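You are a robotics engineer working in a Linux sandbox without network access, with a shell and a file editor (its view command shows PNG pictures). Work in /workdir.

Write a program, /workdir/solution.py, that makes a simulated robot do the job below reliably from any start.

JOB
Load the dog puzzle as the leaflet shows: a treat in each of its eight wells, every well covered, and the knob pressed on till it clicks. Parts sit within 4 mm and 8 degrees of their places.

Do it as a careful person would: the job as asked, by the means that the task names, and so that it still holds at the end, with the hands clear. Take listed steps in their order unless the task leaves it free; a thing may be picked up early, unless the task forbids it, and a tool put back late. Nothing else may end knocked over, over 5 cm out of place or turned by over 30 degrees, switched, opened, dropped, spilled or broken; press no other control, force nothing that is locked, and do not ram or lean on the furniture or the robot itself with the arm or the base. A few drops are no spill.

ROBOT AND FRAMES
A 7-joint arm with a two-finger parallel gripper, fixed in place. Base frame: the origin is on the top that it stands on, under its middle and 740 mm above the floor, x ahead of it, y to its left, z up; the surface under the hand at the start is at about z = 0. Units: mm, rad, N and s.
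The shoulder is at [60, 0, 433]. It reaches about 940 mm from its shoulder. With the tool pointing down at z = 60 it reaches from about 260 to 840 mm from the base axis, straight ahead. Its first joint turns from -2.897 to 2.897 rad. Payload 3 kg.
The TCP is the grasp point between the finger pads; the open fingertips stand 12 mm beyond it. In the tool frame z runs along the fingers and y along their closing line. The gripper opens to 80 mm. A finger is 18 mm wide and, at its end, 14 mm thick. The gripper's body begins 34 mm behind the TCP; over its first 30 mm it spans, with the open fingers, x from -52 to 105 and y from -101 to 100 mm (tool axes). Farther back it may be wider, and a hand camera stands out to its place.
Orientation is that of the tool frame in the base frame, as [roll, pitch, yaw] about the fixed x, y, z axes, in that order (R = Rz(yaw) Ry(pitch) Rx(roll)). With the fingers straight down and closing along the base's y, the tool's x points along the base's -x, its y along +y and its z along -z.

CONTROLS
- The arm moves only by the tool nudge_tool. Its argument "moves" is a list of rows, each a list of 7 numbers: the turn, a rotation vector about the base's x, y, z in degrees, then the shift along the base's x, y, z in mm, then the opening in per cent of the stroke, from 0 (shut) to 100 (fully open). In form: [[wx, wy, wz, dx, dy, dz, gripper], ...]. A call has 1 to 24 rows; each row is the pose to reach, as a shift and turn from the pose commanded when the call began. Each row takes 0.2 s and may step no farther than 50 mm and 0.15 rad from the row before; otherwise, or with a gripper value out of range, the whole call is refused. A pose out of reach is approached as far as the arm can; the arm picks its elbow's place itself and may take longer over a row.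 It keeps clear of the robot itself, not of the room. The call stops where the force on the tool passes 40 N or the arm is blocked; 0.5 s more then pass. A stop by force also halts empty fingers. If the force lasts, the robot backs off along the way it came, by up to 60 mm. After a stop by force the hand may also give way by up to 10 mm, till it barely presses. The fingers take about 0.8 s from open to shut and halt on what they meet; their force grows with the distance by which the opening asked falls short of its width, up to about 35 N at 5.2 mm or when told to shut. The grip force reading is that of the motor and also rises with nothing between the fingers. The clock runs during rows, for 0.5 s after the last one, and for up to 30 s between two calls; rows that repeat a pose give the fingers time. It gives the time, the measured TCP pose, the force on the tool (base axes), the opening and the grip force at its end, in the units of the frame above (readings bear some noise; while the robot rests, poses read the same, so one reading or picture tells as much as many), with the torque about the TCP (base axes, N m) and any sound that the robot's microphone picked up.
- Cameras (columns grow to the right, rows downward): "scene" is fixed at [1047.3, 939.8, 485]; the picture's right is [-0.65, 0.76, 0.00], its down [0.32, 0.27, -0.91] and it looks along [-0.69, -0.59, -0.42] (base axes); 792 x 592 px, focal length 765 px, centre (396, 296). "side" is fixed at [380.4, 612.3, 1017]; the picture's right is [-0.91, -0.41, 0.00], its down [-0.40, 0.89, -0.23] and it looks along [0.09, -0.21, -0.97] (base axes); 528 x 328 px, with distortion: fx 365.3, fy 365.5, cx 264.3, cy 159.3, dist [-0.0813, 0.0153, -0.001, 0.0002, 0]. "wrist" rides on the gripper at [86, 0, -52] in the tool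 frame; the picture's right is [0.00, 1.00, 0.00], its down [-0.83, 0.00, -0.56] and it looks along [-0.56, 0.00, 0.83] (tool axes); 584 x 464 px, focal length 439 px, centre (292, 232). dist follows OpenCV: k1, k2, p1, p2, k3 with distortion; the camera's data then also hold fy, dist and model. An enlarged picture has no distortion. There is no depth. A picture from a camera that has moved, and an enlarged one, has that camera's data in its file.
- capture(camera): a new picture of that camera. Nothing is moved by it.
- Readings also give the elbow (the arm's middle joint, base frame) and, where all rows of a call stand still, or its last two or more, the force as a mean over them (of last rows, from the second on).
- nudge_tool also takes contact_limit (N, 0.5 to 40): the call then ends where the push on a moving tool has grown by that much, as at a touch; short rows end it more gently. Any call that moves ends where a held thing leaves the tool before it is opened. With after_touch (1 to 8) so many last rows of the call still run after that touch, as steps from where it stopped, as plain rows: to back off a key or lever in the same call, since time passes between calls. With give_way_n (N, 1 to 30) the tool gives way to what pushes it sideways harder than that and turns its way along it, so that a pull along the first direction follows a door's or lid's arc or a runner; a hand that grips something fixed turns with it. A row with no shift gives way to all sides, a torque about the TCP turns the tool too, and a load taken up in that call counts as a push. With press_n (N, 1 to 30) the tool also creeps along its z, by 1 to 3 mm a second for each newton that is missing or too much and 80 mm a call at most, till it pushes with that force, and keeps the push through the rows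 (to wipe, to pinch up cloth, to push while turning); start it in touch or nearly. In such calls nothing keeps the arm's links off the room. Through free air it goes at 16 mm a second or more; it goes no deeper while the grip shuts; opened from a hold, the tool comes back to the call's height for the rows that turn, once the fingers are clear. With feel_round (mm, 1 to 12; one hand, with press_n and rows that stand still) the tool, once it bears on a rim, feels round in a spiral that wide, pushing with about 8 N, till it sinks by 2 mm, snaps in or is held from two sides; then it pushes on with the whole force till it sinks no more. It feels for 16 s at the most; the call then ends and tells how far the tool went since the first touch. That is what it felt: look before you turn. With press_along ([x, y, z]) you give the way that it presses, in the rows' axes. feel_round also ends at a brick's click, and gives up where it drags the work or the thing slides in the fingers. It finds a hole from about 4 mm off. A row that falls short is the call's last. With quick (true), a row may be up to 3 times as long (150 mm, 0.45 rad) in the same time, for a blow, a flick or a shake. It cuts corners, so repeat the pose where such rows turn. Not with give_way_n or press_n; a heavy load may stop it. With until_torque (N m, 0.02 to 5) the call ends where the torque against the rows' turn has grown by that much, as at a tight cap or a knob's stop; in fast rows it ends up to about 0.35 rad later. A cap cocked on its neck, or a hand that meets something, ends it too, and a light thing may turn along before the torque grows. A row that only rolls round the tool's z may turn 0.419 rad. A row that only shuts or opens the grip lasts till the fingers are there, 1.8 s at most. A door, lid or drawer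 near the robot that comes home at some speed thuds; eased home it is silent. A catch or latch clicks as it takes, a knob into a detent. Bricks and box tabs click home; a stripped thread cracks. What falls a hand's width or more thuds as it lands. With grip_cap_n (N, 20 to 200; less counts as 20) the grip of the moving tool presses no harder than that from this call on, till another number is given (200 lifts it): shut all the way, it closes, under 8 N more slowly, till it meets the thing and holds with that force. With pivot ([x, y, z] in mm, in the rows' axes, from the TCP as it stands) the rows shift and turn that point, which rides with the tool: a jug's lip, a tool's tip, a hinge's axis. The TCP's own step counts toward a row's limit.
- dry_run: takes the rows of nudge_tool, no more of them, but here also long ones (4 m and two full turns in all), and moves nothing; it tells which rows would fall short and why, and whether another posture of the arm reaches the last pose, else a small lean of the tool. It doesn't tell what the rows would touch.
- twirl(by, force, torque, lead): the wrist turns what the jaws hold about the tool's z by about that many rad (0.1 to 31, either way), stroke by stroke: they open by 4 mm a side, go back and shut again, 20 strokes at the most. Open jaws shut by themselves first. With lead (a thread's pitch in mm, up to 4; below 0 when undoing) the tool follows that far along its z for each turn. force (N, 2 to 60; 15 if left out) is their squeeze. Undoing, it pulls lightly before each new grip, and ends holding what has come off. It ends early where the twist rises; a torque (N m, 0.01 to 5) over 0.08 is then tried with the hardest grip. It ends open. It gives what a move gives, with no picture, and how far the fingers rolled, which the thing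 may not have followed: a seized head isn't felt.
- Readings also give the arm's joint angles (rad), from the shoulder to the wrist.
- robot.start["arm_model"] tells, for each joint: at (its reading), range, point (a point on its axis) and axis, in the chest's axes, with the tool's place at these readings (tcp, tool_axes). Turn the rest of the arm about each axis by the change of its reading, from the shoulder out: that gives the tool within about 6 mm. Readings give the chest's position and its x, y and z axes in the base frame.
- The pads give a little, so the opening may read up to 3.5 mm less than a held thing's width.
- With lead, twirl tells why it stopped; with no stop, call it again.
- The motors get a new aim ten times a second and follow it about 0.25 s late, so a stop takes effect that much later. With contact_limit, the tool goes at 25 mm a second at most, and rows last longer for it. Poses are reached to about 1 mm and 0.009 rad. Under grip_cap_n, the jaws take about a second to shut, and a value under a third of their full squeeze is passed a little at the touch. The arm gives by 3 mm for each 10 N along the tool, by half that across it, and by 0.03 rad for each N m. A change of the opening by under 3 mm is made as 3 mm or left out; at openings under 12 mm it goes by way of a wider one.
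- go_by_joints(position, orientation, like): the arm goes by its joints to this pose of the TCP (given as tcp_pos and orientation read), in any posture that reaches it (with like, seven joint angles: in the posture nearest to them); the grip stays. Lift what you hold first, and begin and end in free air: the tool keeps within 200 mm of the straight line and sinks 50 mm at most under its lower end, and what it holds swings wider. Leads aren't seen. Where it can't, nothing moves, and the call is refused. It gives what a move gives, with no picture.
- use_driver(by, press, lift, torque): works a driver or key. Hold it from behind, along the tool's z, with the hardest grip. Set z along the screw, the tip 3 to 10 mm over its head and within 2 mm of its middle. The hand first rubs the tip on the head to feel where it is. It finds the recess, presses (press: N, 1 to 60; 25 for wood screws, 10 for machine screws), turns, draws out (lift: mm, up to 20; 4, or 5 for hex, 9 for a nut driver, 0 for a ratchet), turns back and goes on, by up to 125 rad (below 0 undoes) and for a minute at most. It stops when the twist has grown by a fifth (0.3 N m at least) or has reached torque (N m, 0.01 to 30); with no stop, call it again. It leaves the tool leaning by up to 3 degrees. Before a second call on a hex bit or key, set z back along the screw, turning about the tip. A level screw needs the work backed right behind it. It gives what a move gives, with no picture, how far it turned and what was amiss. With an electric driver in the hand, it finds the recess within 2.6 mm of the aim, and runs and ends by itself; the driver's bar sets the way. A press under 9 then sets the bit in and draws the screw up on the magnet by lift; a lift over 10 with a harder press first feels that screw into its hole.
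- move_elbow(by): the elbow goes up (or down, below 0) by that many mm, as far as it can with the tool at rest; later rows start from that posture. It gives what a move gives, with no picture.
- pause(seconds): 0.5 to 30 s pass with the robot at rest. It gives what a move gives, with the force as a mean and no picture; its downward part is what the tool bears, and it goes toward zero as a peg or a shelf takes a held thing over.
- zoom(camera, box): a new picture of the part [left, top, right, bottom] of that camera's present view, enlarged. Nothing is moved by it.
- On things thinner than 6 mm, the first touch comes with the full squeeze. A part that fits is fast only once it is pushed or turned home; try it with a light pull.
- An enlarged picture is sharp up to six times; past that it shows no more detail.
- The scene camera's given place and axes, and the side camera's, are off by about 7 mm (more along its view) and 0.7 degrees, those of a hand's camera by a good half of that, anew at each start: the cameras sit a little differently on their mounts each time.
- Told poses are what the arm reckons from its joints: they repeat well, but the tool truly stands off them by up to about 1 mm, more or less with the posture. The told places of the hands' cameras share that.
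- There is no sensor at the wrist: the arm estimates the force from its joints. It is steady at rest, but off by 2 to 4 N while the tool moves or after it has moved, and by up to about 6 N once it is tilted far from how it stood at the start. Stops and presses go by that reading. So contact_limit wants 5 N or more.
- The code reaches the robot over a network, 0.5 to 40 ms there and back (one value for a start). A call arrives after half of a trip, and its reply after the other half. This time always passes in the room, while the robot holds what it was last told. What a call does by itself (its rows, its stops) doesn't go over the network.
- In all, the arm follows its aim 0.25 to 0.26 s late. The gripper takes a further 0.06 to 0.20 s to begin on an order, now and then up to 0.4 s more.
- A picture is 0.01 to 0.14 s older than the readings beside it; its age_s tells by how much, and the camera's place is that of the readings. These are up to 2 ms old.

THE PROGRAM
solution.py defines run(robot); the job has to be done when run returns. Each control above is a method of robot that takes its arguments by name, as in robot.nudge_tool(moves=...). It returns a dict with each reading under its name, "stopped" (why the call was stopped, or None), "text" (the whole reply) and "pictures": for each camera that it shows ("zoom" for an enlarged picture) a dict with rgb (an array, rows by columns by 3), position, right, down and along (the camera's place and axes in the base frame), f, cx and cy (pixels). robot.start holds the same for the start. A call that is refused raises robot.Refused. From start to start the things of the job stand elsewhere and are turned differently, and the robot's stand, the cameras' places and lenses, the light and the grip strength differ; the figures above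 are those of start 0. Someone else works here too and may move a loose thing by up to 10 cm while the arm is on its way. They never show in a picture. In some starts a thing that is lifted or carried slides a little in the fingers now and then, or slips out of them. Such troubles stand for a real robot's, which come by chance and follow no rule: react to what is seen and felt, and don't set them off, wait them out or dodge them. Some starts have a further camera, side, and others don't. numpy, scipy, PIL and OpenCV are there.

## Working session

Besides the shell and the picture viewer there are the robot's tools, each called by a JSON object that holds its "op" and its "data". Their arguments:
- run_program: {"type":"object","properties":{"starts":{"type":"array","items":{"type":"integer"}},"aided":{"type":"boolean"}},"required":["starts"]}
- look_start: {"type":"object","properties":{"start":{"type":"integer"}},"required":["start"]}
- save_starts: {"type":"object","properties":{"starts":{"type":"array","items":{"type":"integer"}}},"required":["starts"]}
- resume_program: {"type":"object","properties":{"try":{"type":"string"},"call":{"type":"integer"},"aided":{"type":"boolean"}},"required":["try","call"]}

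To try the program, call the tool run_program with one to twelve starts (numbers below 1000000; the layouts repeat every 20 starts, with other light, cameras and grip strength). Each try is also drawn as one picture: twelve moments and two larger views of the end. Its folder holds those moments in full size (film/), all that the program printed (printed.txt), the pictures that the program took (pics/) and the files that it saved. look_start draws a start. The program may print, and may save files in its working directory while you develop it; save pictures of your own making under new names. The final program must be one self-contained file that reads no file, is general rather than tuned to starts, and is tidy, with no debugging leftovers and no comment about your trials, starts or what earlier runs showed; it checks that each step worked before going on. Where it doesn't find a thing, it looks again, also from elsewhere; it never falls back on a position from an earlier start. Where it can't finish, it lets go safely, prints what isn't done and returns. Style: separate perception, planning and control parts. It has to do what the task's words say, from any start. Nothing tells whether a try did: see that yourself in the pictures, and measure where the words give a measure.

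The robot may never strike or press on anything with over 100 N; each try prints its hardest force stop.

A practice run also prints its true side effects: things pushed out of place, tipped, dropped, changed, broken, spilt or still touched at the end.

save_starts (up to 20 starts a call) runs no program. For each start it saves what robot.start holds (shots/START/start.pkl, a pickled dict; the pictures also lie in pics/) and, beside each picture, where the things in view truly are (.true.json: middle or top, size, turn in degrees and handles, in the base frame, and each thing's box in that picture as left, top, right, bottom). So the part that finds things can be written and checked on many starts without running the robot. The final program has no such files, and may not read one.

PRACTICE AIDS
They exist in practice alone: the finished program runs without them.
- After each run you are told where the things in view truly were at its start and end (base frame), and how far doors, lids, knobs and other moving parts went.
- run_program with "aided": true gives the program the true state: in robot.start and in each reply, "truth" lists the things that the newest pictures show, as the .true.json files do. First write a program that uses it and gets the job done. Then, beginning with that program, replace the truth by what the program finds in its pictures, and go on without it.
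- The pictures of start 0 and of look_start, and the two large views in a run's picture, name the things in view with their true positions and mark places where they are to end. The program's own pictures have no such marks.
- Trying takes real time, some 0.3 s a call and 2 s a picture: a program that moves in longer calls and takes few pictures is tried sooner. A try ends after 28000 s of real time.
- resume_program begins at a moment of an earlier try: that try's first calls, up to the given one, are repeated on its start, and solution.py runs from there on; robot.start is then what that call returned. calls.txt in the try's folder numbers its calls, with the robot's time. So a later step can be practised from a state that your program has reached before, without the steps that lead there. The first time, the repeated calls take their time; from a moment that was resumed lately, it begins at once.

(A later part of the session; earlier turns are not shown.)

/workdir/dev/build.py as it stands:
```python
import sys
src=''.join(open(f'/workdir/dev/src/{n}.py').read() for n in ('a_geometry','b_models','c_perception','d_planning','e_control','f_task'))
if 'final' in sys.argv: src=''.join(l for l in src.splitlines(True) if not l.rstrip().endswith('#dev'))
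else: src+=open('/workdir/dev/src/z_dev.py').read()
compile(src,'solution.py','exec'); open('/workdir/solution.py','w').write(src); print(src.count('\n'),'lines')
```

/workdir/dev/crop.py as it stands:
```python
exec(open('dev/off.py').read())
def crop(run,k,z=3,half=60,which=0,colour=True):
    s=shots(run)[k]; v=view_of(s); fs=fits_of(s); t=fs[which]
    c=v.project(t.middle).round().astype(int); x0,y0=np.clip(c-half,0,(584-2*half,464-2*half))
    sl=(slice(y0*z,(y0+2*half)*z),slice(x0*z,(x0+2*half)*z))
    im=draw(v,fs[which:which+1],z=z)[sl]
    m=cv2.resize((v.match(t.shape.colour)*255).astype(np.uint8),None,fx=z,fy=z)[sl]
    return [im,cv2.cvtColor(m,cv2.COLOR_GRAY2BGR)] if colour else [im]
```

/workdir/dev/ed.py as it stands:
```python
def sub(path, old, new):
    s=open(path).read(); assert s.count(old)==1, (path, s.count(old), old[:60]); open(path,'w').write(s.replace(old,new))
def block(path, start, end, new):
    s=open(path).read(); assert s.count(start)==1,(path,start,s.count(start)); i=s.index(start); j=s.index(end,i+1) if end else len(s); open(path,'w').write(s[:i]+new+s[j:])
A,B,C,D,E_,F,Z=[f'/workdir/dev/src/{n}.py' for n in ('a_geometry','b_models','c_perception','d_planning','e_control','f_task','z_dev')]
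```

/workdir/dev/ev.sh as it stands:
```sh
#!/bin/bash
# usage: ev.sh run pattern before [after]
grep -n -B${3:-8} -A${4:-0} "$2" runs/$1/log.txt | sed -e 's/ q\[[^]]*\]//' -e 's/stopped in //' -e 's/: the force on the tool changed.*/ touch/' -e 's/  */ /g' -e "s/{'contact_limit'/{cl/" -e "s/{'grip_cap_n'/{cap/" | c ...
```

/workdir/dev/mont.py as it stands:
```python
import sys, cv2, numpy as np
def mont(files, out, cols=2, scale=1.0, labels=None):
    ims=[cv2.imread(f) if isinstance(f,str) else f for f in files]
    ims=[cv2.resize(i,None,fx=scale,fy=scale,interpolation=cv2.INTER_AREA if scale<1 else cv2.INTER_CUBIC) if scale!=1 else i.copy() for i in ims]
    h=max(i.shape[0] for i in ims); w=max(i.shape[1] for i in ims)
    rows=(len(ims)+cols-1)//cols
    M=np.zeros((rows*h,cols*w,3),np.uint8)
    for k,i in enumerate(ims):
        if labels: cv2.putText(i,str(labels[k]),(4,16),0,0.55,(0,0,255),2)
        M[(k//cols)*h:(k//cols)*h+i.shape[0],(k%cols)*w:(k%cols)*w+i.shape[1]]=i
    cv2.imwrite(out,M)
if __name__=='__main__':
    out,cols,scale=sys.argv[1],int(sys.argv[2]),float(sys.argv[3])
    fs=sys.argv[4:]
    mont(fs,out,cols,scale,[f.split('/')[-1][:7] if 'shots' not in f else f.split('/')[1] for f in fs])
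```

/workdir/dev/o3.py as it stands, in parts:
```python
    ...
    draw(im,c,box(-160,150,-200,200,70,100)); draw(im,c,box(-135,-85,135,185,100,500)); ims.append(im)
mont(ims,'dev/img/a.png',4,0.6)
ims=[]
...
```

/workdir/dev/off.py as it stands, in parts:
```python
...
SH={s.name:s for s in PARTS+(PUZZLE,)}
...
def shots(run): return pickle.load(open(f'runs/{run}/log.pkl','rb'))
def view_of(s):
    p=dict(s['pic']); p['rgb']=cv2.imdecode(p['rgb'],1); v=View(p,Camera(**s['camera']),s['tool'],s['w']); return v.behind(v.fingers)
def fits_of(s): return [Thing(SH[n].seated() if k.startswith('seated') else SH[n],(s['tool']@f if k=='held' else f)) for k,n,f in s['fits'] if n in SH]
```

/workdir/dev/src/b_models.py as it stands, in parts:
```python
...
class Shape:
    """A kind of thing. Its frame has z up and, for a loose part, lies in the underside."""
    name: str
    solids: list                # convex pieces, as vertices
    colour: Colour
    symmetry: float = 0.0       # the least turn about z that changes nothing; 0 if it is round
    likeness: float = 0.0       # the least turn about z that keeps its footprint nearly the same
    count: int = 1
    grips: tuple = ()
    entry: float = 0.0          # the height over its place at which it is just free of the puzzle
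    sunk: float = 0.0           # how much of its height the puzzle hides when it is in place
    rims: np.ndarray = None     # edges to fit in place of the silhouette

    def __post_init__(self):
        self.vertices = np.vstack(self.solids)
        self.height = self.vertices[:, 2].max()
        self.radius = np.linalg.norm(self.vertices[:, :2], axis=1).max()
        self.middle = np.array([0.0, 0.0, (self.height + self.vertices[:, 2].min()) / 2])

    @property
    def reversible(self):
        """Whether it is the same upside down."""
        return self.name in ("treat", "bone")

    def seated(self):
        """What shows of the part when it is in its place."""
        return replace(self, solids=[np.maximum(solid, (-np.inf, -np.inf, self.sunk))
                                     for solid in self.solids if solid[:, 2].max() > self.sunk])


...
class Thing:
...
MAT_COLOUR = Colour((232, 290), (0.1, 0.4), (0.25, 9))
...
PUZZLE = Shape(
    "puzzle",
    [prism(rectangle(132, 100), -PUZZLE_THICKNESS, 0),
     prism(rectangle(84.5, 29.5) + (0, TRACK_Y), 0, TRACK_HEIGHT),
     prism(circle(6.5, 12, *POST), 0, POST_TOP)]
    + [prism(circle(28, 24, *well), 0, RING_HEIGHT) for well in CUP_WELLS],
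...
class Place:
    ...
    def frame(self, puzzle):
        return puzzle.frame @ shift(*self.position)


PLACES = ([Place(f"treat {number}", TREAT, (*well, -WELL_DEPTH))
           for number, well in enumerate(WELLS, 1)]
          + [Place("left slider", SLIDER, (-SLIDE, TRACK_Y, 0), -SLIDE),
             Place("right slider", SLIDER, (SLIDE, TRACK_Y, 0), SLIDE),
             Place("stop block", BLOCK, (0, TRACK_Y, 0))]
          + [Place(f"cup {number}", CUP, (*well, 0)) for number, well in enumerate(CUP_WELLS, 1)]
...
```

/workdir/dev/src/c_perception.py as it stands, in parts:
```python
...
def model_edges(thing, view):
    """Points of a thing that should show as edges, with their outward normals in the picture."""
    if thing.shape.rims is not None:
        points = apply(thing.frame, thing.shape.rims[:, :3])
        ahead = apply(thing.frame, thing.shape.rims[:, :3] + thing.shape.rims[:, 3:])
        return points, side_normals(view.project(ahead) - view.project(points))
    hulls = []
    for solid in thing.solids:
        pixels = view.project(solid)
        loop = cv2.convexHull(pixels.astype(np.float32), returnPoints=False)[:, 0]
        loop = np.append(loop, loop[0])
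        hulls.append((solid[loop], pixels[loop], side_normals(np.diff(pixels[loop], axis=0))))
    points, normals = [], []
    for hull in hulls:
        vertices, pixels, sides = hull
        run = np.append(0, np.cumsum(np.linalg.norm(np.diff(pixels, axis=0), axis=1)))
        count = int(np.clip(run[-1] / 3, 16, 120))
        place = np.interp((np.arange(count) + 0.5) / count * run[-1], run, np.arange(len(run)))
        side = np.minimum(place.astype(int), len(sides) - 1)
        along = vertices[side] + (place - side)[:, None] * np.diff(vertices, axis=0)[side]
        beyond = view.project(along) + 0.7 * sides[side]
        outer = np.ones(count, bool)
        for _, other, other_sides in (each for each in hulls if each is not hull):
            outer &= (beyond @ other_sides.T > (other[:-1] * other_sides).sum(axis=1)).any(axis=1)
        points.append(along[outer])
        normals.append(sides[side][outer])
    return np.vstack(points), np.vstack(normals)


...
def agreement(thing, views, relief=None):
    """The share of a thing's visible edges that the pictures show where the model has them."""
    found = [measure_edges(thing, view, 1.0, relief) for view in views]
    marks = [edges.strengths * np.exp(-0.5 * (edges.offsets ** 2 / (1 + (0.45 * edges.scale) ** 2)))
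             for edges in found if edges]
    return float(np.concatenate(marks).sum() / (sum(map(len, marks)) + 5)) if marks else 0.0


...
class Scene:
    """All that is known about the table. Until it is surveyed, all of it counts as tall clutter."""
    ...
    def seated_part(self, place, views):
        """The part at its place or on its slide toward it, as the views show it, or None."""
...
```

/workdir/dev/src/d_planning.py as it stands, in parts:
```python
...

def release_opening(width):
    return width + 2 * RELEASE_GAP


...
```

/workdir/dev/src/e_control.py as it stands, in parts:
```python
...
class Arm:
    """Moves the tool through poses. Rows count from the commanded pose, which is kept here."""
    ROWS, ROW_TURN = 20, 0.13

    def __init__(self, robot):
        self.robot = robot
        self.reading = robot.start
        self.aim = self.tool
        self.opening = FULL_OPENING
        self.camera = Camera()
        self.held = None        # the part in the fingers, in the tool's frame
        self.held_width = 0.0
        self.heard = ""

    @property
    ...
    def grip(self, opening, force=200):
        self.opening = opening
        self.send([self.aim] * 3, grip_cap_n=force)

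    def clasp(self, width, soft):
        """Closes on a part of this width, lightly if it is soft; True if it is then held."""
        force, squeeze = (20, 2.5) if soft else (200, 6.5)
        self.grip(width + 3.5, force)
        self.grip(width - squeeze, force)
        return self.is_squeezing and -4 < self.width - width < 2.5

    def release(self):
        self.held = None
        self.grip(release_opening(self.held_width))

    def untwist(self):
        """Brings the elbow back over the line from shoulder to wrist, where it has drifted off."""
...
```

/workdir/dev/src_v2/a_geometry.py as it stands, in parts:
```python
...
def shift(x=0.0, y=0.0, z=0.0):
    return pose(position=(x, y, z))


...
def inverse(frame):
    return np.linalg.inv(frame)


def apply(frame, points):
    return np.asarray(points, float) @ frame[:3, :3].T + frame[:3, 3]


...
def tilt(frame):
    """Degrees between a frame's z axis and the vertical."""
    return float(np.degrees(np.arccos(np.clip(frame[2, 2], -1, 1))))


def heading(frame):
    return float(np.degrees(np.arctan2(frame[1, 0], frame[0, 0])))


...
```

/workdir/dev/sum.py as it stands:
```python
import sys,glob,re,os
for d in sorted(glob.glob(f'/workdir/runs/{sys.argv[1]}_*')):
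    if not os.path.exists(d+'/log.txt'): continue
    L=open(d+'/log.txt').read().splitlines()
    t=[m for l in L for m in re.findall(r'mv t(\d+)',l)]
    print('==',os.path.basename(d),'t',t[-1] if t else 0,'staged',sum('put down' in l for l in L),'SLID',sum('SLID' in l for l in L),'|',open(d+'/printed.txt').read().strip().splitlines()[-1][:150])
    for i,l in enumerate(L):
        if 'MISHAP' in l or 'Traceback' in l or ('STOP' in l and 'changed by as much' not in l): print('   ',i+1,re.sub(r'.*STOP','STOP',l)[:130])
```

{"op": "run_program", "data": {"starts": [46,51,41,45,47,48]}}

```text
start 46: the program ran to its end; ended at 616 s after 530 calls; force stops 0; side effects: none; picture: runs/017_start46/film.png
truly, at the start (base frame, mm): dog puzzle base middle [458.0, 166.0, 33.0], turned 93.0 degrees; meaty dog treat middle [692.0, 109.0, 16.0], turned 55.0 degrees; meaty dog treat middle [708.0, 388.0, 16.0], turned 19.0 degrees; meaty dog treat middle [746.0, 221.0, 8.0], turned -161.0 degrees; meaty dog treat middle [699.0, 156.0, 16.0], turned -138.0 degrees; meaty dog treat middle [689.0, 38.0, 8.0], turned 152.0 degrees; meaty dog treat middle [653.0, 382.0, 16.0], turned 148.0 degrees; meaty dog treat middle [793.0, 276.0, 8.0], turned -125.0 degrees; meaty dog treat middle [692.0, 196.0, 16.0], turned 179.0 degrees; sliding cover middle [798.0, 376.0, 14.0], turned 160.0 degrees; sliding cover middle [612.0, 127.0, 22.0], turned 80.0 degrees; stop block middle [479.0, 365.0, 24.0], turned -143.0 degrees; hiding cup middle [268.0, 135.0, 30.0], turned -40.0 degrees; hiding cup middle [270.0, 209.0, 30.0], turned -9.0 degrees; hiding cup middle [250.0, 280.0, 30.0], turned -180.0 degrees; swivel bone middle [286.0, 377.0, 15.0], turned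 -5.0 degrees
truly, at the end (base frame, mm): dog puzzle base middle [458.0, 166.0, 33.0], turned 93.0 degrees; meaty dog treat middle [388.0, 259.0, 22.0], turned 86.0 degrees; meaty dog treat middle [419.0, 138.0, 21.0], turned 9.0 degrees; meaty dog treat middle [422.0, 63.0, 20.0], turned 151.0 degrees; meaty dog treat middle [516.0, 221.0, 22.0], turned -130.0 degrees; meaty dog treat middle [521.0, 115.0, 20.0], turned 170.0 degrees; meaty dog treat middle [518.0, 169.0, 21.0], turned 130.0 degrees; meaty dog treat middle [445.0, 231.0, 22.0], turned -75.0 degrees; meaty dog treat middle [390.0, 198.0, 21.0], turned -163.0 degrees; sliding cover middle [515.0, 222.0, 47.0], turned 93.0 degrees; sliding cover middle [521.0, 117.0, 46.0], turned 93.0 degrees; stop block middle [518.0, 168.0, 49.0], turned -86.0 degrees; hiding cup middle [391.0, 198.0, 55.0], turned -37.0 degrees; hiding cup middle [447.0, 232.0, 56.0], turned -22.0 degrees; hiding cup middle [387.0, 260.0, 56.0], turned 166.0 degrees; swivel bone middle [422.0, 100.0, 39.0], turned -88.0 degrees
Looking again: the slider has moved.
Looking again: the stop block does not sit right.
The puzzle is loaded.

start 51: the program ran to its end; ended at 625 s after 543 calls; force stops 0; side effects: none; picture: runs/017_start51/film.png
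truly, at the start (base frame, mm): dog puzzle base middle [410.0, 255.0, 34.0], turned -180.0 degrees; meaty dog treat middle [674.0, 255.0, 16.0], turned -25.0 degrees; meaty dog treat middle [657.0, 87.0, 8.0], turned 73.0 degrees; meaty dog treat middle [457.0, 94.0, 8.0], turned 82.0 degrees; meaty dog treat middle [491.0, 84.0, 8.0], turned -103.0 degrees; meaty dog treat middle [611.0, 104.0, 9.0], turned -180.0 degrees; meaty dog treat middle [727.0, 177.0, 8.0], turned 64.0 degrees; meaty dog treat middle [776.0, 179.0, 8.0], turned -174.0 degrees; meaty dog treat middle [655.0, 124.0, 16.0], turned 5.0 degrees; sliding cover middle [698.0, 333.0, 18.0], turned 54.0 degrees; sliding cover middle [540.0, 408.0, 22.0], turned -180.0 degrees; stop block middle [424.0, 469.0, 22.0], turned 39.0 degrees; hiding cup middle [175.0, 146.0, 30.0], turned 166.0 degrees; hiding cup middle [229.0, 226.0, 30.0], turned -30.0 degrees; hiding cup middle [205.0, 322.0, 30.0], turned -44.0 degrees; swivel bone middle [205.0, 413.0, 15.0], turned 9.0 degrees
truly, at the end (base frame, mm): dog puzzle base middle [410.0, 255.0, 34.0], turned -180.0 degrees; meaty dog treat middle [411.0, 315.0, 22.0], turned 1.0 degrees; meaty dog treat middle [438.0, 214.0, 22.0], turned 116.0 degrees; meaty dog treat middle [358.0, 315.0, 22.0], turned 121.0 degrees; meaty dog treat middle [373.0, 190.0, 22.0], turned -74.0 degrees; meaty dog treat middle [343.0, 247.0, 22.0], turned 171.0 degrees; meaty dog treat middle [510.0, 213.0, 22.0], turned 79.0 degrees; meaty dog treat middle [317.0, 189.0, 22.0], turned -33.0 degrees; meaty dog treat middle [463.0, 315.0, 22.0], turned 33.0 degrees; sliding cover middle [357.0, 315.0, 48.0], turned -180.0 degrees; sliding cover middle [463.0, 315.0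, 48.0], turned -180.0 degrees; stop block middle [410.0, 314.0, 50.0], turned 0.0 degrees; hiding cup middle [344.0, 248.0, 56.0], turned -175.0 degrees; hiding cup middle [374.0, 189.0, 56.0], turned -56.0 degrees; hiding cup middle [313.0, 190.0, 56.0], turned -72.0 degrees; swivel bone middle [475.0, 215.0, 41.0], turned 0.0 degrees
Looking again: the stop block slipped out.
The puzzle is loaded.

start 41: the program ran to its end; ended at 528 s after 473 calls; force stops 0; side effects: none; picture: runs/017_start41/film.png
truly, at the start (base frame, mm): dog puzzle base middle [355.0, 490.0, 34.0], turned 90.0 degrees; meaty dog treat middle [227.0, 301.0, 16.0], turned 144.0 degrees; meaty dog treat middle [335.0, 193.0, 8.0], turned 176.0 degrees; meaty dog treat middle [221.0, 359.0, 16.0], turned -37.0 degrees; meaty dog treat middle [384.0, 195.0, 8.0], turned 76.0 degrees; meaty dog treat middle [461.0, 197.0, 8.0], turned -68.0 degrees; meaty dog treat middle [519.0, 272.0, 16.0], turned -135.0 degrees; meaty dog treat middle [248.0, 254.0, 16.0], turned 38.0 degrees; meaty dog treat middle [464.0, 283.0, 16.0], turned -58.0 degrees; sliding cover middle [518.0, 204.0, 18.0], turned 72.0 degrees; sliding cover middle [508.0, 360.0, 22.0], turned 90.0 degrees; stop block middle [547.0, 455.0, 24.0], turned -128.0 degrees; hiding cup middle [246.0, 705.0, 30.0], turned 110.0 degrees; hiding cup middle [350.0, 700.0, 30.0], turned 90.0 degrees; hiding cup middle [441.0, 701.0, 30.0], turned -141.0 degrees; swivel bone middle [515.0, 650.0, 15.0], turned 90.0 degrees
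truly, at the end (base frame, mm): dog puzzle base middle [355.0, 490.0, 34.0], turned 90.0 degrees; meaty dog treat middle [316.0, 463.0, 22.0], turned 141.0 degrees; meaty dog treat middle [347.0, 557.0, 22.0], turned 163.0 degrees; meaty dog treat middle [315.0, 389.0, 22.0], turned -82.0 degrees; meaty dog treat middle [289.0, 586.0, 22.0], turned 117.0 degrees; meaty dog treat middle [290.0, 527.0, 22.0], turned -35.0 degrees; meaty dog treat middle [415.0, 543.0, 22.0], turned -107.0 degrees; meaty dog treat middle [415.0, 437.0, 22.0], turned 40.0 degrees; meaty dog treat middle [415.0, 491.0, 22.0], turned -32.0 degrees; sliding cover middle [415.0, 437.0, 48.0], turned 90.0 degrees; sliding cover middle [415.0, 543.0, 48.0], turned 90.0 degrees; stop block middle [414.0, 490.0, 50.0], turned -90.0 degrees; hiding cup middle [290.0, 527.0, 56.0], turned 109.0 degrees; hiding cup middle [347.0, 558.0, 56.0], turned 89.0 degrees; hiding cup middle [290.0, 588.0, 56.0], turned -136.0 degrees; swivel bone middle [314.0, 427.0, 41.0], turned 90.0 degrees
The puzzle is loaded.

start 45: the program ran to its end; ended at 570 s after 502 calls; force stops 0; side effects: none; picture: runs/017_start45/film.png
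truly, at the start (base frame, mm): dog puzzle base middle [401.0, 166.0, 34.0], turned 85.0 degrees; meaty dog treat middle [708.0, 189.0, 8.0], turned 168.0 degrees; meaty dog treat middle [648.0, 131.0, 16.0], turned 114.0 degrees; meaty dog treat middle [626.0, 47.0, 8.0], turned 53.0 degrees; meaty dog treat middle [626.0, 94.0, 16.0], turned 22.0 degrees; meaty dog treat middle [716.0, 274.0, 8.0], turned 98.0 degrees; meaty dog treat middle [538.0, 61.0, 9.0], turned 163.0 degrees; meaty dog treat middle [586.0, 89.0, 16.0], turned 73.0 degrees; meaty dog treat middle [708.0, 337.0, 8.0], turned -122.0 degrees; sliding cover middle [559.0, 279.0, 22.0], turned 86.0 degrees; sliding cover middle [540.0, 358.0, 22.0], turned -180.0 degrees; stop block middle [450.0, 362.0, 24.0], turned -180.0 degrees; hiding cup middle [222.0, 106.0, 30.0], turned -30.0 degrees; hiding cup middle [200.0, 200.0, 30.0], turned -180.0 degrees; hiding cup middle [200.0, 280.0, 30.0], turned -180.0 degrees; swivel bone middle [263.0, 384.0, 15.0], turned -148.0 degrees
truly, at the end (base frame, mm): dog puzzle base middle [401.0, 166.0, 34.0], turned 85.0 degrees; meaty dog treat middle [351.0, 68.0, 22.0], turned -170.0 degrees; meaty dog treat middle [338.0, 207.0, 22.0], turned 137.0 degrees; meaty dog treat middle [457.0, 107.0, 22.0], turned 64.0 degrees; meaty dog treat middle [465.0, 212.0, 22.0], turned 35.0 degrees; meaty dog treat middle [358.0, 142.0, 22.0], turned 141.0 degrees; meaty dog treat middle [398.0, 232.0, 22.0], turned 155.0 degrees; meaty dog treat middle [344.0, 268.0, 22.0], turned 100.0 degrees; meaty dog treat middle [461.0, 160.0, 22.0], turned -129.0 degrees; sliding cover middle [466.0, 214.0, 48.0], turned 85.0 degrees; sliding cover middle [456.0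, 109.0, 47.0], turned 85.0 degrees; stop block middle [461.0, 161.0, 50.0], turned -95.0 degrees; hiding cup middle [399.0, 233.0, 56.0], turned -36.0 degrees; hiding cup middle [344.0, 268.0, 56.0], turned 162.0 degrees; hiding cup middle [339.0, 208.0, 56.0], turned 159.0 degrees; swivel bone middle [356.0, 106.0, 41.0], turned 85.0 degrees
Looking again: the stop block does not sit right.
The puzzle is loaded.

start 47: the program ran to its end; ended at 1444 s after 1113 calls; force stops 0; side effects: none; picture: runs/017_start47/film.png
truly, at the start (base frame, mm): dog puzzle base middle [355.0, 490.0, 34.0], turned 90.0 degrees; meaty dog treat middle [236.0, 255.0, 16.0], turned -122.0 degrees; meaty dog treat middle [457.0, 326.0, 16.0], turned 85.0 degrees; meaty dog treat middle [193.0, 209.0, 8.0], turned 87.0 degrees; meaty dog treat middle [358.0, 177.0, 8.0], turned 86.0 degrees; meaty dog treat middle [475.0, 292.0, 16.0], turned -1.0 degrees; meaty dog treat middle [202.0, 168.0, 8.0], turned -20.0 degrees; meaty dog treat middle [350.0, 323.0, 16.0], turned 26.0 degrees; meaty dog treat middle [304.0, 195.0, 8.0], turned 149.0 degrees; sliding cover middle [483.0, 209.0, 19.0], turned -133.0 degrees; sliding cover middle [532.0, 383.0, 22.0], turned -164.0 degrees; stop block middle [544.0, 476.0, 24.0], turned 146.0 degrees; hiding cup middle [270.0, 700.0, 30.0], turned 90.0 degrees; hiding cup middle [350.0, 700.0, 30.0], turned 90.0 degrees; hiding cup middle [437.0, 720.0, 30.0], turned -40.0 degrees; swivel bone middle [515.0, 650.0, 15.0], turned 90.0 degrees
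truly, at the end (base frame, mm): dog puzzle base middle [355.0, 490.0, 34.0], turned 90.0 degrees; meaty dog treat middle [315.0, 463.0, 22.0], turned -141.0 degrees; meaty dog treat middle [415.0, 438.0, 22.0], turned 93.0 degrees; meaty dog treat middle [289.0, 526.0, 22.0], turned 92.0 degrees; meaty dog treat middle [347.0, 557.0, 22.0], turned 75.0 degrees; meaty dog treat middle [315.0, 389.0, 22.0], turned -21.0 degrees; meaty dog treat middle [290.0, 588.0, 22.0], turned -2.0 degrees; meaty dog treat middle [415.0, 490.0, 22.0], turned 26.0 degrees; meaty dog treat middle [415.0, 543.0, 22.0], turned 138.0 degrees; sliding cover middle [416.0, 438.0, 48.0], turned -90.0 degrees; sliding cover middle [415.0, 544.0, 48.0], turned -91.0 degrees; stop block middle [416.0, 491.0, 50.0], turned 90.0 degrees; hiding cup middle [289.0, 588.0, 56.0], turned 91.0 degrees; hiding cup middle [289.0, 527.0, 56.0], turned 96.0 degrees; hiding cup middle [348.0, 558.0, 56.0], turned -38.0 degrees; swivel bone middle [315.0, 427.0, 41.0], turned 89.0 degrees
Looking again: the cup has moved.
Looking again: the stop block does not sit right.
Looking again: the stop block does not sit right.
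Looking again: the stop block does not sit right.
Looking again: the stop block does not sit right.
Looking again: the stop block does not sit right.
Looking again: the stop block does not sit right.
Looking again: the stop block does not sit right.
Looking again: the stop block does not sit right.
Looking again: the stop block does not sit right.
Stopping: the stop block failed too often.
Not done: stop block

start 48: the program ran to its end; ended at 534 s after 477 calls; force stops 0; side effects: none; picture: runs/017_start48/film.png
truly, at the start (base frame, mm): dog puzzle base middle [410.0, 355.0, 34.0], turned -180.0 degrees; meaty dog treat middle [513.0, 490.0, 16.0], turned 158.0 degrees; meaty dog treat middle [498.0, 228.0, 16.0], turned -134.0 degrees; meaty dog treat middle [475.0, 492.0, 16.0], turned -49.0 degrees; meaty dog treat middle [592.0, 226.0, 16.0], turned -162.0 degrees; meaty dog treat middle [710.0, 363.0, 8.0], turned 38.0 degrees; meaty dog treat middle [648.0, 268.0, 16.0], turned 34.0 degrees; meaty dog treat middle [657.0, 231.0, 16.0], turned 35.0 degrees; meaty dog treat middle [558.0, 187.0, 8.0], turned -38.0 degrees; sliding cover middle [728.0, 443.0, 14.0], turned 73.0 degrees; sliding cover middle [632.0, 535.0, 22.0], turned 106.0 degrees; stop block middle [424.0, 573.0, 22.0], turned 107.0 degrees; hiding cup middle [221.0, 248.0, 30.0], turned -98.0 degrees; hiding cup middle [200.0, 350.0, 30.0], turned -180.0 degrees; hiding cup middle [182.0, 523.0, 30.0], turned 139.0 degrees; swivel bone middle [316.0, 538.0, 15.0], turned -41.0 degrees
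truly, at the end (base frame, mm): dog puzzle base middle [410.0, 355.0, 34.0], turned -180.0 degrees; meaty dog treat middle [374.0, 289.0, 22.0], turned 154.0 degrees; meaty dog treat middle [513.0, 313.0, 22.0], turned -109.0 degrees; meaty dog treat middle [358.0, 415.0, 22.0], turned -51.0 degrees; meaty dog treat middle [438.0, 315.0, 22.0], turned -138.0 degrees; meaty dog treat middle [343.0, 346.0, 22.0], turned 80.0 degrees; meaty dog treat middle [463.0, 415.0, 22.0], turned 57.0 degrees; meaty dog treat middle [410.0, 415.0, 22.0], turned 59.0 degrees; meaty dog treat middle [313.0, 289.0, 22.0], turned -54.0 degrees; sliding cover middle [357.0, 415.0, 48.0], turned 0.0 degrees; sliding cover middle [463.0, 415.0, 48.0], turned 179.0 degrees; stop block middle [411.0, 416.0, 50.0], turned -179.0 degrees; hiding cup middle [375.0, 289.0, 56.0], turned -112.0 degrees; hiding cup middle [343.0, 347.0, 56.0], turned 166.0 degrees; hiding cup middle [314.0, 289.0, 56.0], turned 111.0 degrees; swivel bone middle [474.0, 316.0, 41.0], turned 0.0 degrees
The puzzle is loaded.
```

```bash
cd /workdir && python3 dev/sum.py 017 | uniq -f1 | cut -c1-120; for s in 45 46 47; do grep -B2 "seated stop block.*sc 0.[3-9]" runs/017_start$s/log.txt | grep "view\|seated stop" | head -5 | cut -c1-150; done
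python3 - <<'E'
exec(open('dev/crop.py').read())
ims=[]
for run in ('017_start45','017_start47','017_start46'):
    S=shots(run); n=0
    for k,s in enumerate(S):
        names=[f[0] for f in s['fits'] if f[1] in SH]
        if 'seated stop block' in names and k>20 and n<2:
            i=names.index('seated stop block')
            if agreement(fits_of(s)[i],[view_of(s)])>0.3:
                ims+=crop(run,k,z=2,half=80,which=i,colour=(n==0)); n+=1
cv2.imwrite('dev/img/a.png',np.vstack([np.hstack(ims[i:i+3]) for i in range(0,len(ims)//3*3,3)]))
E
```

```text
== 017_start41 t 528 staged 0 SLID 0 | The puzzle is loaded.
== 017_start45 t 568 staged 0 SLID 1 | The puzzle is loaded.
    437 MISHAP the stop block does not sit right
== 017_start46 t 616 staged 0 SLID 0 | The puzzle is loaded.
    310 MISHAP the slider has moved
    488 MISHAP the stop block does not sit right
== 017_start47 t 1444 staged 0 SLID 0 | Not done: stop block
    445 MISHAP the cup has moved
    698 MISHAP the stop block does not sit right
== 017_start48 t 534 staged 0 SLID 0 | The puzzle is loaded.
== 017_start51 t 625 staged 1 SLID 2 | The puzzle is loaded.
    457 STOP stopped in row 2: the held thing left the tool; the commanded pose is now the measured one
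    458 MISHAP the stop block slipped out
 view 70 (real 443)
seated stop block stop block [462.1 162.8  54.9] h85.4 t6.5 sc 0.83 d[ 0.7  1.8 -0.1] r[-6.4  1.5  0.2]
seated stop block stop block [460.3 161.2  54.4] h85.2 t4.0 sc 0.76 d[-1.5  0.8  0.1] r[-0.7 -4.1  0.1]
seated stop block stop block [459.7 159.8  54.7] h85.6 t4.3 sc 0.78 d[-1.7 -0.9  0.2] r[ 1.6 -4.   0.4]
 view 82 (real 515)
seated stop block stop block [517.8 170.8  53.2] h93.4 t4.6 sc 0.79 d[-0.2  2.  -0. ] r[-5.2 -0.3  0.6]
seated stop block stop block [516.6 167.8  53.2] h93.8 t3.6 sc 0.71 d[-1.6 -0.6  0.1] r[-0.2 -3.4  1. ]
seated stop block stop block [516.5 168.6  53.7] h93.6 t3.8 sc 0.71 d[-1.7  0.1  0.3] r[-0.2 -3.6  0.8]
 view 70 (real 470)
seated stop block stop block [415.3 489.   54.5] h89.6 t0.8 sc 0.92 d[ 0.3 -1.1 -0. ] r[ 0.8 -0.  -0.3]
seated stop block stop block [413.6 490.2  54.1] h89.2 t5.3 sc 0.81 d[-1.8 -0.2 -0.4] r[-0.3 -5.1 -0.7]
 view 87 (real 541)
seated stop block stop block [415.6 490.   54.2] h90.0 t0.3 sc 0.69 d[0.7 0.  0. ] r[0.3 0.  0.1]
```

View /workdir/dev/img/a.png

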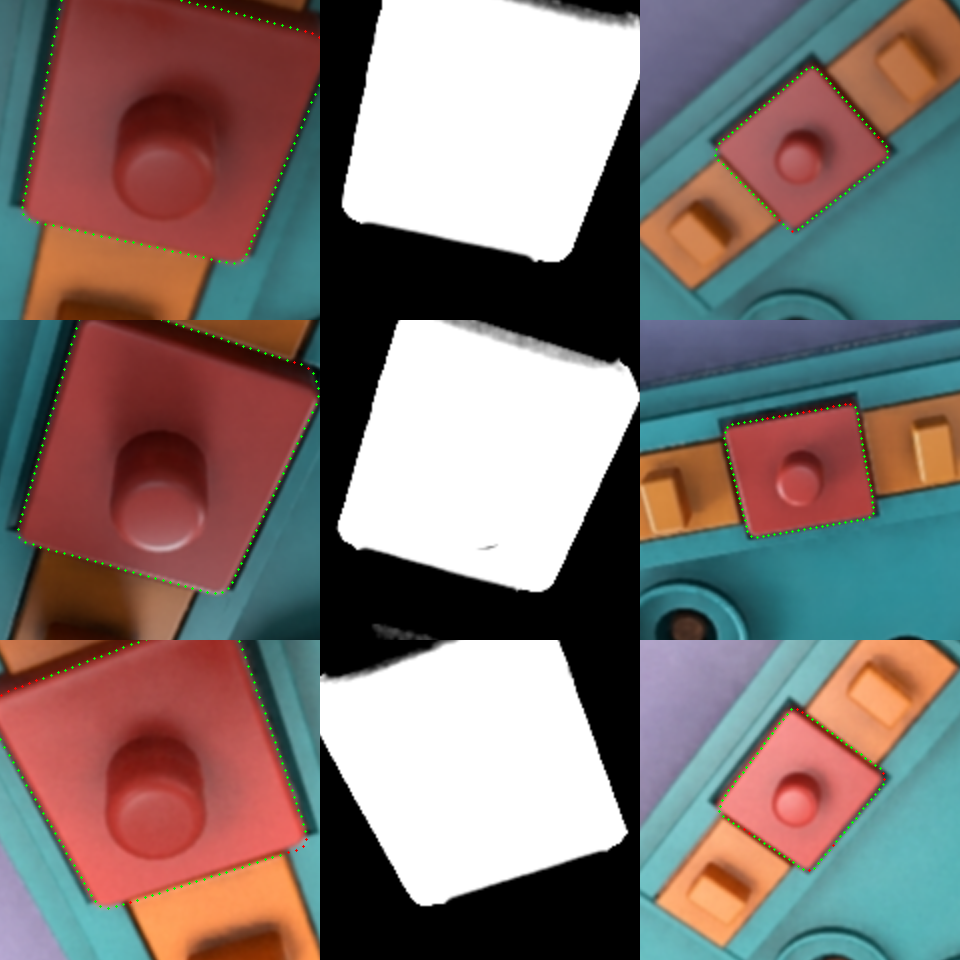

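```bash
cd /workdir && cat > dev/t_seat.py <<'E'
exec(open('dev/off.py').read())
import collections
from multiprocessing import Pool
def work(run):
    S=shots(run); out=[]; puzzle=None; done=set()
    for k,s in enumerate(S):
        for key,n,f in s['fits']:
            if key in('puzzle','located','calibrated'): puzzle=f
        keys=[key[7:] for key,n,f in s['fits'] if key.startswith('seated')]
        if not keys or k<12: continue
        sc=Scene(Thing(Shape('mat',[np.zeros((1,3))],MAT_COLOUR),shift(*puzzle[:2,3]))); sc.puzzle=Thing(PUZZLE,puzzle)
        if len(keys)==1:
            p=[p for p in PLACES if p.name==keys[0]][0]; sc.filled={q for q in PLACES if q.name in done}; views=[view_of(s)]; todo=[p]; done.add(p.name)
        elif k==len(S)-1:
            sc.filled=set(PLACES); views=[view_of(S[k-1]),view_of(s)]; todo=PLACES[8:]
        else: continue
        for p in todo:
            t=sc.seated_part(p,views)
            if t is None: out.append((p.shape.name,len(views),None,run,k)); continue
            e=inverse(p.frame(sc.puzzle))@t.frame
            if p.slide and abs(e[0,3])>20: continue
            out.append((p.shape.name,len(views),(np.linalg.norm(e[:2,3]),abs(e[2,3]),tilt(e),abs(heading(e)),-t.score),run,k))
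    return out
runs=[d.split('/')[-1] for pat in sys.argv[1:] for d in sorted(glob.glob(f'runs/{pat}_*'))]
with Pool(6) as P: R=sum(P.map(work,runs),[])
np.set_printoptions(precision=2)
for key in sorted({r[:2] for r in R}):
    v=np.array([r[2] for r in R if r[:2]==key and r[2]]); print(key,len(v),'none',[r[3:] for r in R if r[:2]==key and not r[2]],'med',np.median(v,0),'max',v.max(0))
E
nproc; python3 dev/t_seat.py 013 017
python3 - <<'E'
exec(open('/workdir/dev/ed.py').read())
sub(B,'''    rims: np.ndarray = None     # edges to fit in place of the silhouette
''','''    rims: np.ndarray = None     # edges to fit in place of the silhouette
    unseen: float = -np.inf     # its outline below this height isn't fitted
''')
sub(B,'''        return replace(self, solids=[np.maximum(solid, (-np.inf, -np.inf, self.sunk))
                                     for solid in self.solids if solid[:, 2].max() > self.sunk])''','''        solids = [np.maximum(solid, (-np.inf, -np.inf, self.sunk))
                  for solid in self.solids if solid[:, 2].max() > self.sunk]
        return replace(self, solids=solids, unseen=self.sunk + 1 if self.sunk else -np.inf)''')
sub(C,'''        outer = np.ones(count, bool)
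''','''        outer = apply(inverse(thing.frame), along)[:, 2] > thing.shape.unseen
''')
E
echo; python3 dev/t_seat.py 013 017
```

```text
2
('bone', 1) 11 none [] med [ 0.64  0.06  0.62  0.11 -0.78] max [ 1.07  0.27  0.72  0.54 -0.65]
('bone', 2) 11 none [('013_start51', 184)] med [ 0.78  0.3   0.5   0.21 -0.7 ] max [ 1.29  0.56  1.17  0.69 -0.6 ]
('cup', 1) 33 none [] med [ 0.77  0.33  1.02  0.35 -0.69] max [ 1.82  0.44  2.33  1.18 -0.59]
('cup', 2) 33 none [('013_start51', 184), ('013_start51', 184), ('013_start51', 184)] med [ 0.81  0.18  0.83  0.42 -0.83] max [ 1.23  0.43  1.48  1.78 -0.72]
('knob', 1) 11 none [] med [ 0.22  0.16  0.89  0.37 -0.87] max [ 0.49  0.29  1.25  1.03 -0.75]
('knob', 2) 11 none [('013_start51', 184)] med [ 0.17  0.16  0.51  0.88 -0.88] max [ 0.29  0.47  1.6   1.78 -0.84]
('slider', 1) 22 none [] med [ 0.33  0.11  1.6   0.11 -0.95] max [ 1.23  0.37  3.02  0.77 -0.78]
('slider', 2) 22 none [('013_start51', 184), ('013_start51', 184)] med [ 0.54  0.25  1.8   0.22 -0.87] max [ 1.51  0.86  3.02  1.98 -0.72]
('stop block', 1) 20 none [] med [ 1.04  0.08  1.71  0.37 -0.77] max [ 1.74  0.43  6.55  1.76 -0.61]
('stop block', 2) 11 none [('013_start51', 184)] med [ 0.45  0.22  2.97  0.25 -0.74] max [ 1.41  0.55  6.08  0.82 -0.67]

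('bone', 1) 11 none [] med [ 0.64  0.06  0.62  0.11 -0.78] max [ 1.07  0.27  0.72  0.54 -0.65]
('bone', 2) 11 none [('013_start51', 184)] med [ 0.78  0.3   0.5   0.21 -0.7 ] max [ 1.29  0.56  1.17  0.69 -0.6 ]
('cup', 1) 33 none [] med [ 0.76  0.22  0.32  0.24 -0.9 ] max [ 2.07  0.34  2.48  1.28 -0.73]
('cup', 2) 33 none [('013_start51', 184), ('013_start51', 184), ('013_start51', 184)] med [ 0.84  0.43  0.65  0.31 -0.9 ] max [ 1.6   0.87  1.53  2.22 -0.78]
('knob', 1) 11 none [] med [ 0.22  0.16  0.89  0.37 -0.87] max [ 0.49  0.29  1.25  1.03 -0.75]
('knob', 2) 11 none [('013_start51', 184)] med [ 0.17  0.16  0.51  0.88 -0.88] max [ 0.29  0.47  1.6   1.78 -0.84]
('slider', 1) 22 none [] med [ 0.41  0.04  1.31  0.16 -0.94] max [ 1.26  0.12  2.12  1.37 -0.93]
('slider', 2) 22 none [('013_start51', 184), ('013_start51', 184)] med [ 0.47  0.35  1.15  0.14 -0.89] max [ 1.22  0.86  2.17  1.71 -0.69]
('stop block', 1) 20 none [] med [ 0.8   0.06  0.36  0.14 -0.92] max [ 1.54  0.23  2.19  1.65 -0.85]
('stop block', 2) 11 none [('013_start51', 184)] med [ 0.79  0.29  1.68  0.3  -0.86] max [ 1.12  1.08  2.55  2.69 -0.8 ]
```

```bash
cd /workdir && W=170 dev/ev.sh 017_start51 "MISHAP the stop block slipped" 7 0; grep -n "found stop" runs/017_start51/log.txt | cut -c1-100; W=170 dev/ev.sh 013_start46 "MISHAP the stop block slipped" 4 0; grep -n SLID runs/017_start*/log.txt | cut -c1-170; python3 - <<'E'
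import re,glob,numpy as np
for f in sorted(glob.glob('/workdir/runs/017_*/log.txt')):
    v=[tuple(map(float,m)) for m in re.findall(r" w([\d.]+)/([\d.]+) q.*'grip_cap_n': 20\}",open(f).read())]
    print(f[-16:-8],[x for x in v if x[0]<18], max(x[1] for x in v if x[0]>18))
E
```

```text
451-plan stop block [423. 470. 22.] cost 0.6/2.3 [ 53. 596. 36. 38. -2. 3.] [ 42. 470. 64. 9. 1. -10.] 36
452- mv t407 [423. 473.2 60.1] e[0.3 0.3 0.3] 0.2 F[-0.7, 1.0, -0.8] w36.6/0.1 
453- mv t408 [423. 473.2 60.2] e[0.3 0.2 0.1] 0.2 F[-0.7, 1.0, -0.8] w36.6/0.1 {cap: 200} 
454- mv t410 [423. 473.2 36.1] e[-0.3 0.2 0.1] 0.3 F[-0.3, 1.1, 2.4] w36.6/0.2 {cl: 8} 
455- mv t411 [423. 473.2 36.1] e[-0.3 0.2 0.1] 0.3 F[-0.4, 1.1, 2.4] w21.6/0.0 {cap: 200} 
456- mv t413 [423. 473.2 36.1] e[-0.3 0.2 0.1] 0.3 F[-0.6, 1.1, 2.8] w16.5/15.7 {cap: 200} 
457- mv t414 [423. 473.2 54.1] e[0.4 0.6 0.2] 0.3 F[-0.9, 0.8, 0.8] w10.8/0.1 STOP row 2: the held thing left the tool; the commanded pose is now the measured one
458:MISHAP the stop block slipped out
45:found stop block [422. 468.  22.] t12 0.84; [ 560. -104.   17.] t1 0.09;
493:found stop block [424. 478.  21.] t12 0.85; [573. -96.  12.] t1 0.10;
435- mv t396 [480. 365.5 37.2] e[-0.2 0.3 -0.3] 0.2 F[-1.0, 0.0, -0.6] w36.5 {cl: 8} 
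436- mv t397 [480. 365.5 37.2] e[-0.3 0.3 -0.3] 0.3 F[-0.8, -0.9, -1.2] w16.6 {cap: 200} 
437- mv t399 [480. 365.5 109.2] e[0.1 0. 0.1] 0.3 F[-1.0, -0.7, -1.3] w16.6 
438- mv t400 [522.2 121.4 122.7] e[-13.7 160.5 -13.4] 35.0 F[-0.3, -1.1, -2.3] w0.0 STOP row 5: the held thing left the tool; the commanded pose is now the measured one
439:MISHAP the stop block slipped out
runs/017_start45/log.txt:287:held treat [-2.5 -0.3 12.4] h-153.0 t154.2 sc 0.79 d[ 3.  -0.3  0.8] r[ 0.2 16.2  0.8] 0.33 0.79 SLID
runs/017_start51/log.txt:264:held treat [ 0.2 -0.5 11.8] h-125.9 t150.2 sc 0.76 d[-3.2 -0.5  2.2] r[ 0.2  3.8 -0.3] 0.66 0.76 SLID
runs/017_start51/log.txt:300:held treat [-0.  -0.2 10.1] h-0.3 t123.9 sc 0.88 d[-1.3 -0.2  3.3] r[-0.  13.6 -0.4] 0.61 0.88 SLID
_start41 [(16.0, 6.4), (16.0, 6.2), (15.8, 7.9), (16.0, 5.7), (15.6, 7.6), (16.0, 6.9), (15.8, 7.0), (16.0, 5.9)] 0.1
_start45 [(16.0, 6.0), (16.0, 6.1), (16.0, 6.5), (16.0, 6.6), (16.0, 6.0), (16.0, 6.1), (16.0, 5.7), (16.0, 6.1)] 0.1
_start46 [(16.0, 5.0), (16.0, 4.9), (16.2, 4.0), (16.0, 4.6), (16.0, 4.6), (16.0, 4.9), (16.0, 4.7), (16.0, 5.0)] 0.1
_start47 [(15.8, 7.3), (15.5, 7.5), (15.8, 7.0), (15.8, 7.5), (15.5, 7.4), (15.8, 7.2), (15.8, 6.9), (15.8, 7.3)] 0.2
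_start48 [(15.8, 9.1), (15.8, 8.5), (15.8, 8.9), (15.6, 9.6), (15.8, 7.9), (16.0, 6.4), (15.6, 8.5), (15.6, 8.2)] 0.2
_start51 [(15.9, 5.3), (15.9, 6.2), (16.2, 5.5), (15.9, 5.3), (16.2, 5.4), (16.2, 5.6), (15.9, 5.8), (15.9, 5.4), (15.9, 6.1)] 0.2
```

```bash
cd /workdir && python3 - <<'E'
import re,glob,numpy as np
for f in sorted(glob.glob('/workdir/runs/017_*/log.txt')):
    v=[tuple(map(float,m)) for m in re.findall(r" w([\d.]+)/([\d.]+) q.*'grip_cap_n': 200\}",open(f).read())]
    print(f[-16:-8],[x for x in v if x[1]>3][:13])
E
sed -n 253,262p runs/017_start51/log.txt | sed -e 's/ q\[[^]]*\]//' -e 's/  */ /g' | cut -c1-150; grep -n "^plan treat [78]\|put down" runs/017_start51/log.txt | cut -c1-150 | awk 'NR%3==0'; sed -n 275,290p runs/017_start45/log.txt | sed -e 's/ q\[[^]]*\]//' -e 's/  */ /g' | cut -c1-150
```

```text
_start41 [(13.4, 29.2), (13.4, 19.4), (13.6, 18.8), (13.6, 19.1), (16.7, 20.6), (19.6, 22.9), (19.6, 22.7), (19.7, 22.3), (29.8, 28.8), (23.1, 28.3)]
_start45 [(13.5, 24.5), (13.5, 25.3), (13.5, 25.3), (13.5, 24.9), (16.5, 17.4), (19.6, 17.3), (19.6, 18.1), (19.6, 18.0), (29.6, 23.8), (22.8, 23.8)]
_start46 [(13.4, 20.6), (13.4, 20.7), (13.7, 20.9), (13.4, 20.8), (16.8, 17.3), (19.7, 19.4), (19.5, 19.4), (19.7, 19.8), (29.8, 19.8), (23.3, 19.1)]
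_start47 [(13.4, 23.5), (13.4, 24.1), (13.4, 23.6), (13.4, 24.2), (16.6, 22.0), (16.4, 22.0), (19.5, 21.8), (19.5, 21.9), (19.5, 22.1), (29.6, 29.7), (23.1, 25.7), (16.6, 22.1), (16.4, 21.8)]
_start48 [(13.3, 32.2), (13.3, 32.8), (13.3, 33.1), (13.3, 32.4), (16.7, 22.8), (19.6, 23.5), (19.6, 23.3), (19.6, 23.9), (29.8, 31.3), (22.6, 26.6)]
_start51 [(13.5, 22.2), (13.5, 22.1), (13.5, 22.3), (13.5, 22.3), (16.5, 15.7), (16.8, 15.9), (19.8, 15.9), (19.8, 16.0), (19.5, 15.7), (29.7, 21.3), (23.1, 21.0)]
part treat [774.9 179.3 8.3] h-5.4 t0.0 sc 0.61 d[-0. -0. 0.1] r[ 0. -0. -4.6] [0.61, 0.51, 0.53, 0.41, 0.4] [0.62]
plan treat 7 [775. 179. 8.] cost 29.3/39.3 [ 14. 736. 19. 31. 13. -22.] [ 37. 316. 56. 149. 14. 22.] 34.6
 mv t224 [774. 178.3 42.5] e[-0.1 -0.1 -0.2] 0.1 F[-0.6, -0.7, 2.0] w34.2/0.0 {'grip_cap_n': 200} 
 mv t226 [774. 178.3 18.7] e[-0.1 0.2 -0.3] 0.1 F[0.1, 0.4, 2.2] w34.2/0.0 {'contact_limit': 8} 
 mv t227 [774. 178.3 18.7] e[-0.1 0.2 -0.3] 0.1 F[0.1, 0.4, 2.3] w19.8/0.2 {'grip_cap_n': 20} 
 mv t229 [774. 178.3 18.7] e[-0.1 0.2 -0.3] 0.1 F[0.1, 0.4, 2.2] w15.9/5.8 {'grip_cap_n': 20} 
 mv t230 [774. 178.3 96.7] e[ 0.3 -0.1 -0.6] 0.1 F[-1.0, 0.0, 1.6] w15.9/6.0 
 mv t235 [333.1 195.7 111.5] e[-0.3 -0.6 -0.2] 0.2 F[-0.4, 1.9, -0.8] w15.9/5.8 
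 mv t236 [313.4 188.9 116.1] e[ 0.1 -0.4 -0.1] 0.3 F[-0.5, 1.2, -0.4] w15.9/5.7 
elbow [-0.21 0.43 0.66 2.66 -0.19 0.58 -2.59] [-0.06 0.39 0.54 2.67 -0.05 0.56 -2.7 ] None [ 0.3 -0.2 -0.1]
254:plan treat 7 [775. 179.   8.] cost 29.3/39.3  [ 14. 736.  19.  31.  13. -22.] [ 37. 316.  56. 149.  14.  22.] 34.6
287:plan treat 8 [610. 105.   8.] cost 10.1/42.6 staged [  11.  560.   15. -101.  -20.    4.] [ 18. 580.  23. -58.  41.  26.] 34.6
312:plan treat 8 [610. 178.  16.] cost 0.0/4.0  [ 18. 578.  25. -48.  -0.  -0.] [ 41. 375.  55. -48.   0.   0.] 34.6
 mv t240 [538.7 59.3 46. ] e[-0.1 0.7 0.7] 0.3 F[-2.2, 0.5, -2.8] w35.0/0.0 
 view 46 (real 284)
part treat [540.5 63. 8.3] h6.1 t27.6 sc 0.58 d[ 0.1 1.2 -1.2] r[ 3.9 -0.6 4.3] [0.42, 0.34, 0.39, 0.29, 0.36] [0.58]
plan treat 8 [540. 63. 8.] cost 7.9/16.5 [ 7. 483. 21. 31. 2. 21.] [ 35. 415. 56. -1. 0. 42.] 26.6
 mv t241 [539.7 59.8 45. ] e[-0.5 -0.4 -0. ] 0.2 F[0.4, 0.7, -0.8] w27.0/0.1 
 mv t242 [539.6 59.7 45. ] e[ 0.3 0.2 -0.1] 0.1 F[0.2, 0.5, -0.7] w27.0/0.1 {'grip_cap_n': 200} 
 mv t244 [539.7 59.8 21. ] e[ 0.7 0.4 -0.5] 0.2 F[0.7, -1.8, 0.2] w27.0/0.0 {'contact_limit': 8} 
 mv t246 [539.7 59.8 21. ] e[ 0.7 0.4 -0.5] 0.2 F[0.7, -1.8, 0.3] w19.9/0.0 {'grip_cap_n': 20} 
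 mv t247 [539.7 59.8 21. ] e[ 0.9 -0.1 -0.3] 0.3 F[1.6, -3.4, 0.2] w16.0/6.1 {'grip_cap_n': 20} 
 mv t249 [539.7 59.8 81. ] e[ 0.1 0.1 -0.2] 0.3 F[-1.1, 0.2, -1.5] w16.0/5.9 
 mv t252 [402. 235.3 116.1] e[-0. 0.6 0.6] 0.2 F[1.7, -0.3, -2.1] w16.0/5.8 
 view 47 (real 300)
held treat [-2.5 -0.3 12.4] h-153.0 t154.2 sc 0.79 d[ 3. -0.3 0.8] r[ 0.2 16.2 0.8] 0.33 0.79 SLID
puzzle puzzle [401.7 166.4 34.6] h85.2 t0.1 sc 0.96 d[ 0.3 0.1 -0.1] r[ 0. -0. 0.]
 mv t254 [401.7 235.3 80.3] e[-0.1 -0. -0.2] 0.3 F[-1.3, -0.9, -1.0] w16.0/6.3 
 mv t254 [401.7 235.3 62.3] e[-0. -0.3 0.1] 0.4 F[-1.7, 0.6, -0.7] w16.0/6.0 
```

```bash
cd /workdir && python3 - <<'E'
exec(open('/workdir/dev/ed.py').read())
block(E_,'''    def clasp(''','''    def release''','''    def clasp(self, width, soft):
        """Closes on a part of this width, lightly if it is soft; True if it is then held."""
        cap = 20 if soft else 200
        self.grip(width + 3.5, cap)
        self.grip(width - self.soft_squeeze if soft else 0, cap)
        holds = self.is_squeezing and -4 < self.width - width < 2.5
        if holds and soft:
            share = (self.SOFT_FORCE / self.reading["gripper_force"]) ** 0.7
            self.soft_squeeze = float(np.clip(self.soft_squeeze * share, 1.6, 2.6))
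        return holds

''')
sub(E_,'''    ROWS, ROW_TURN = 20, 0.13
''','''    ROWS, ROW_TURN = 20, 0.13
    SOFT_FORCE = 5.0            # newtons that hold a treat and leave no dent
''')
sub(E_,'''        self.held_width = 0.0
''','''        self.held_width = 0.0
        self.soft_squeeze = 1.9     # by how much the opening is asked short of a soft part's width
''')
E
python3 dev/build.py
```

```text
1890 lines
```

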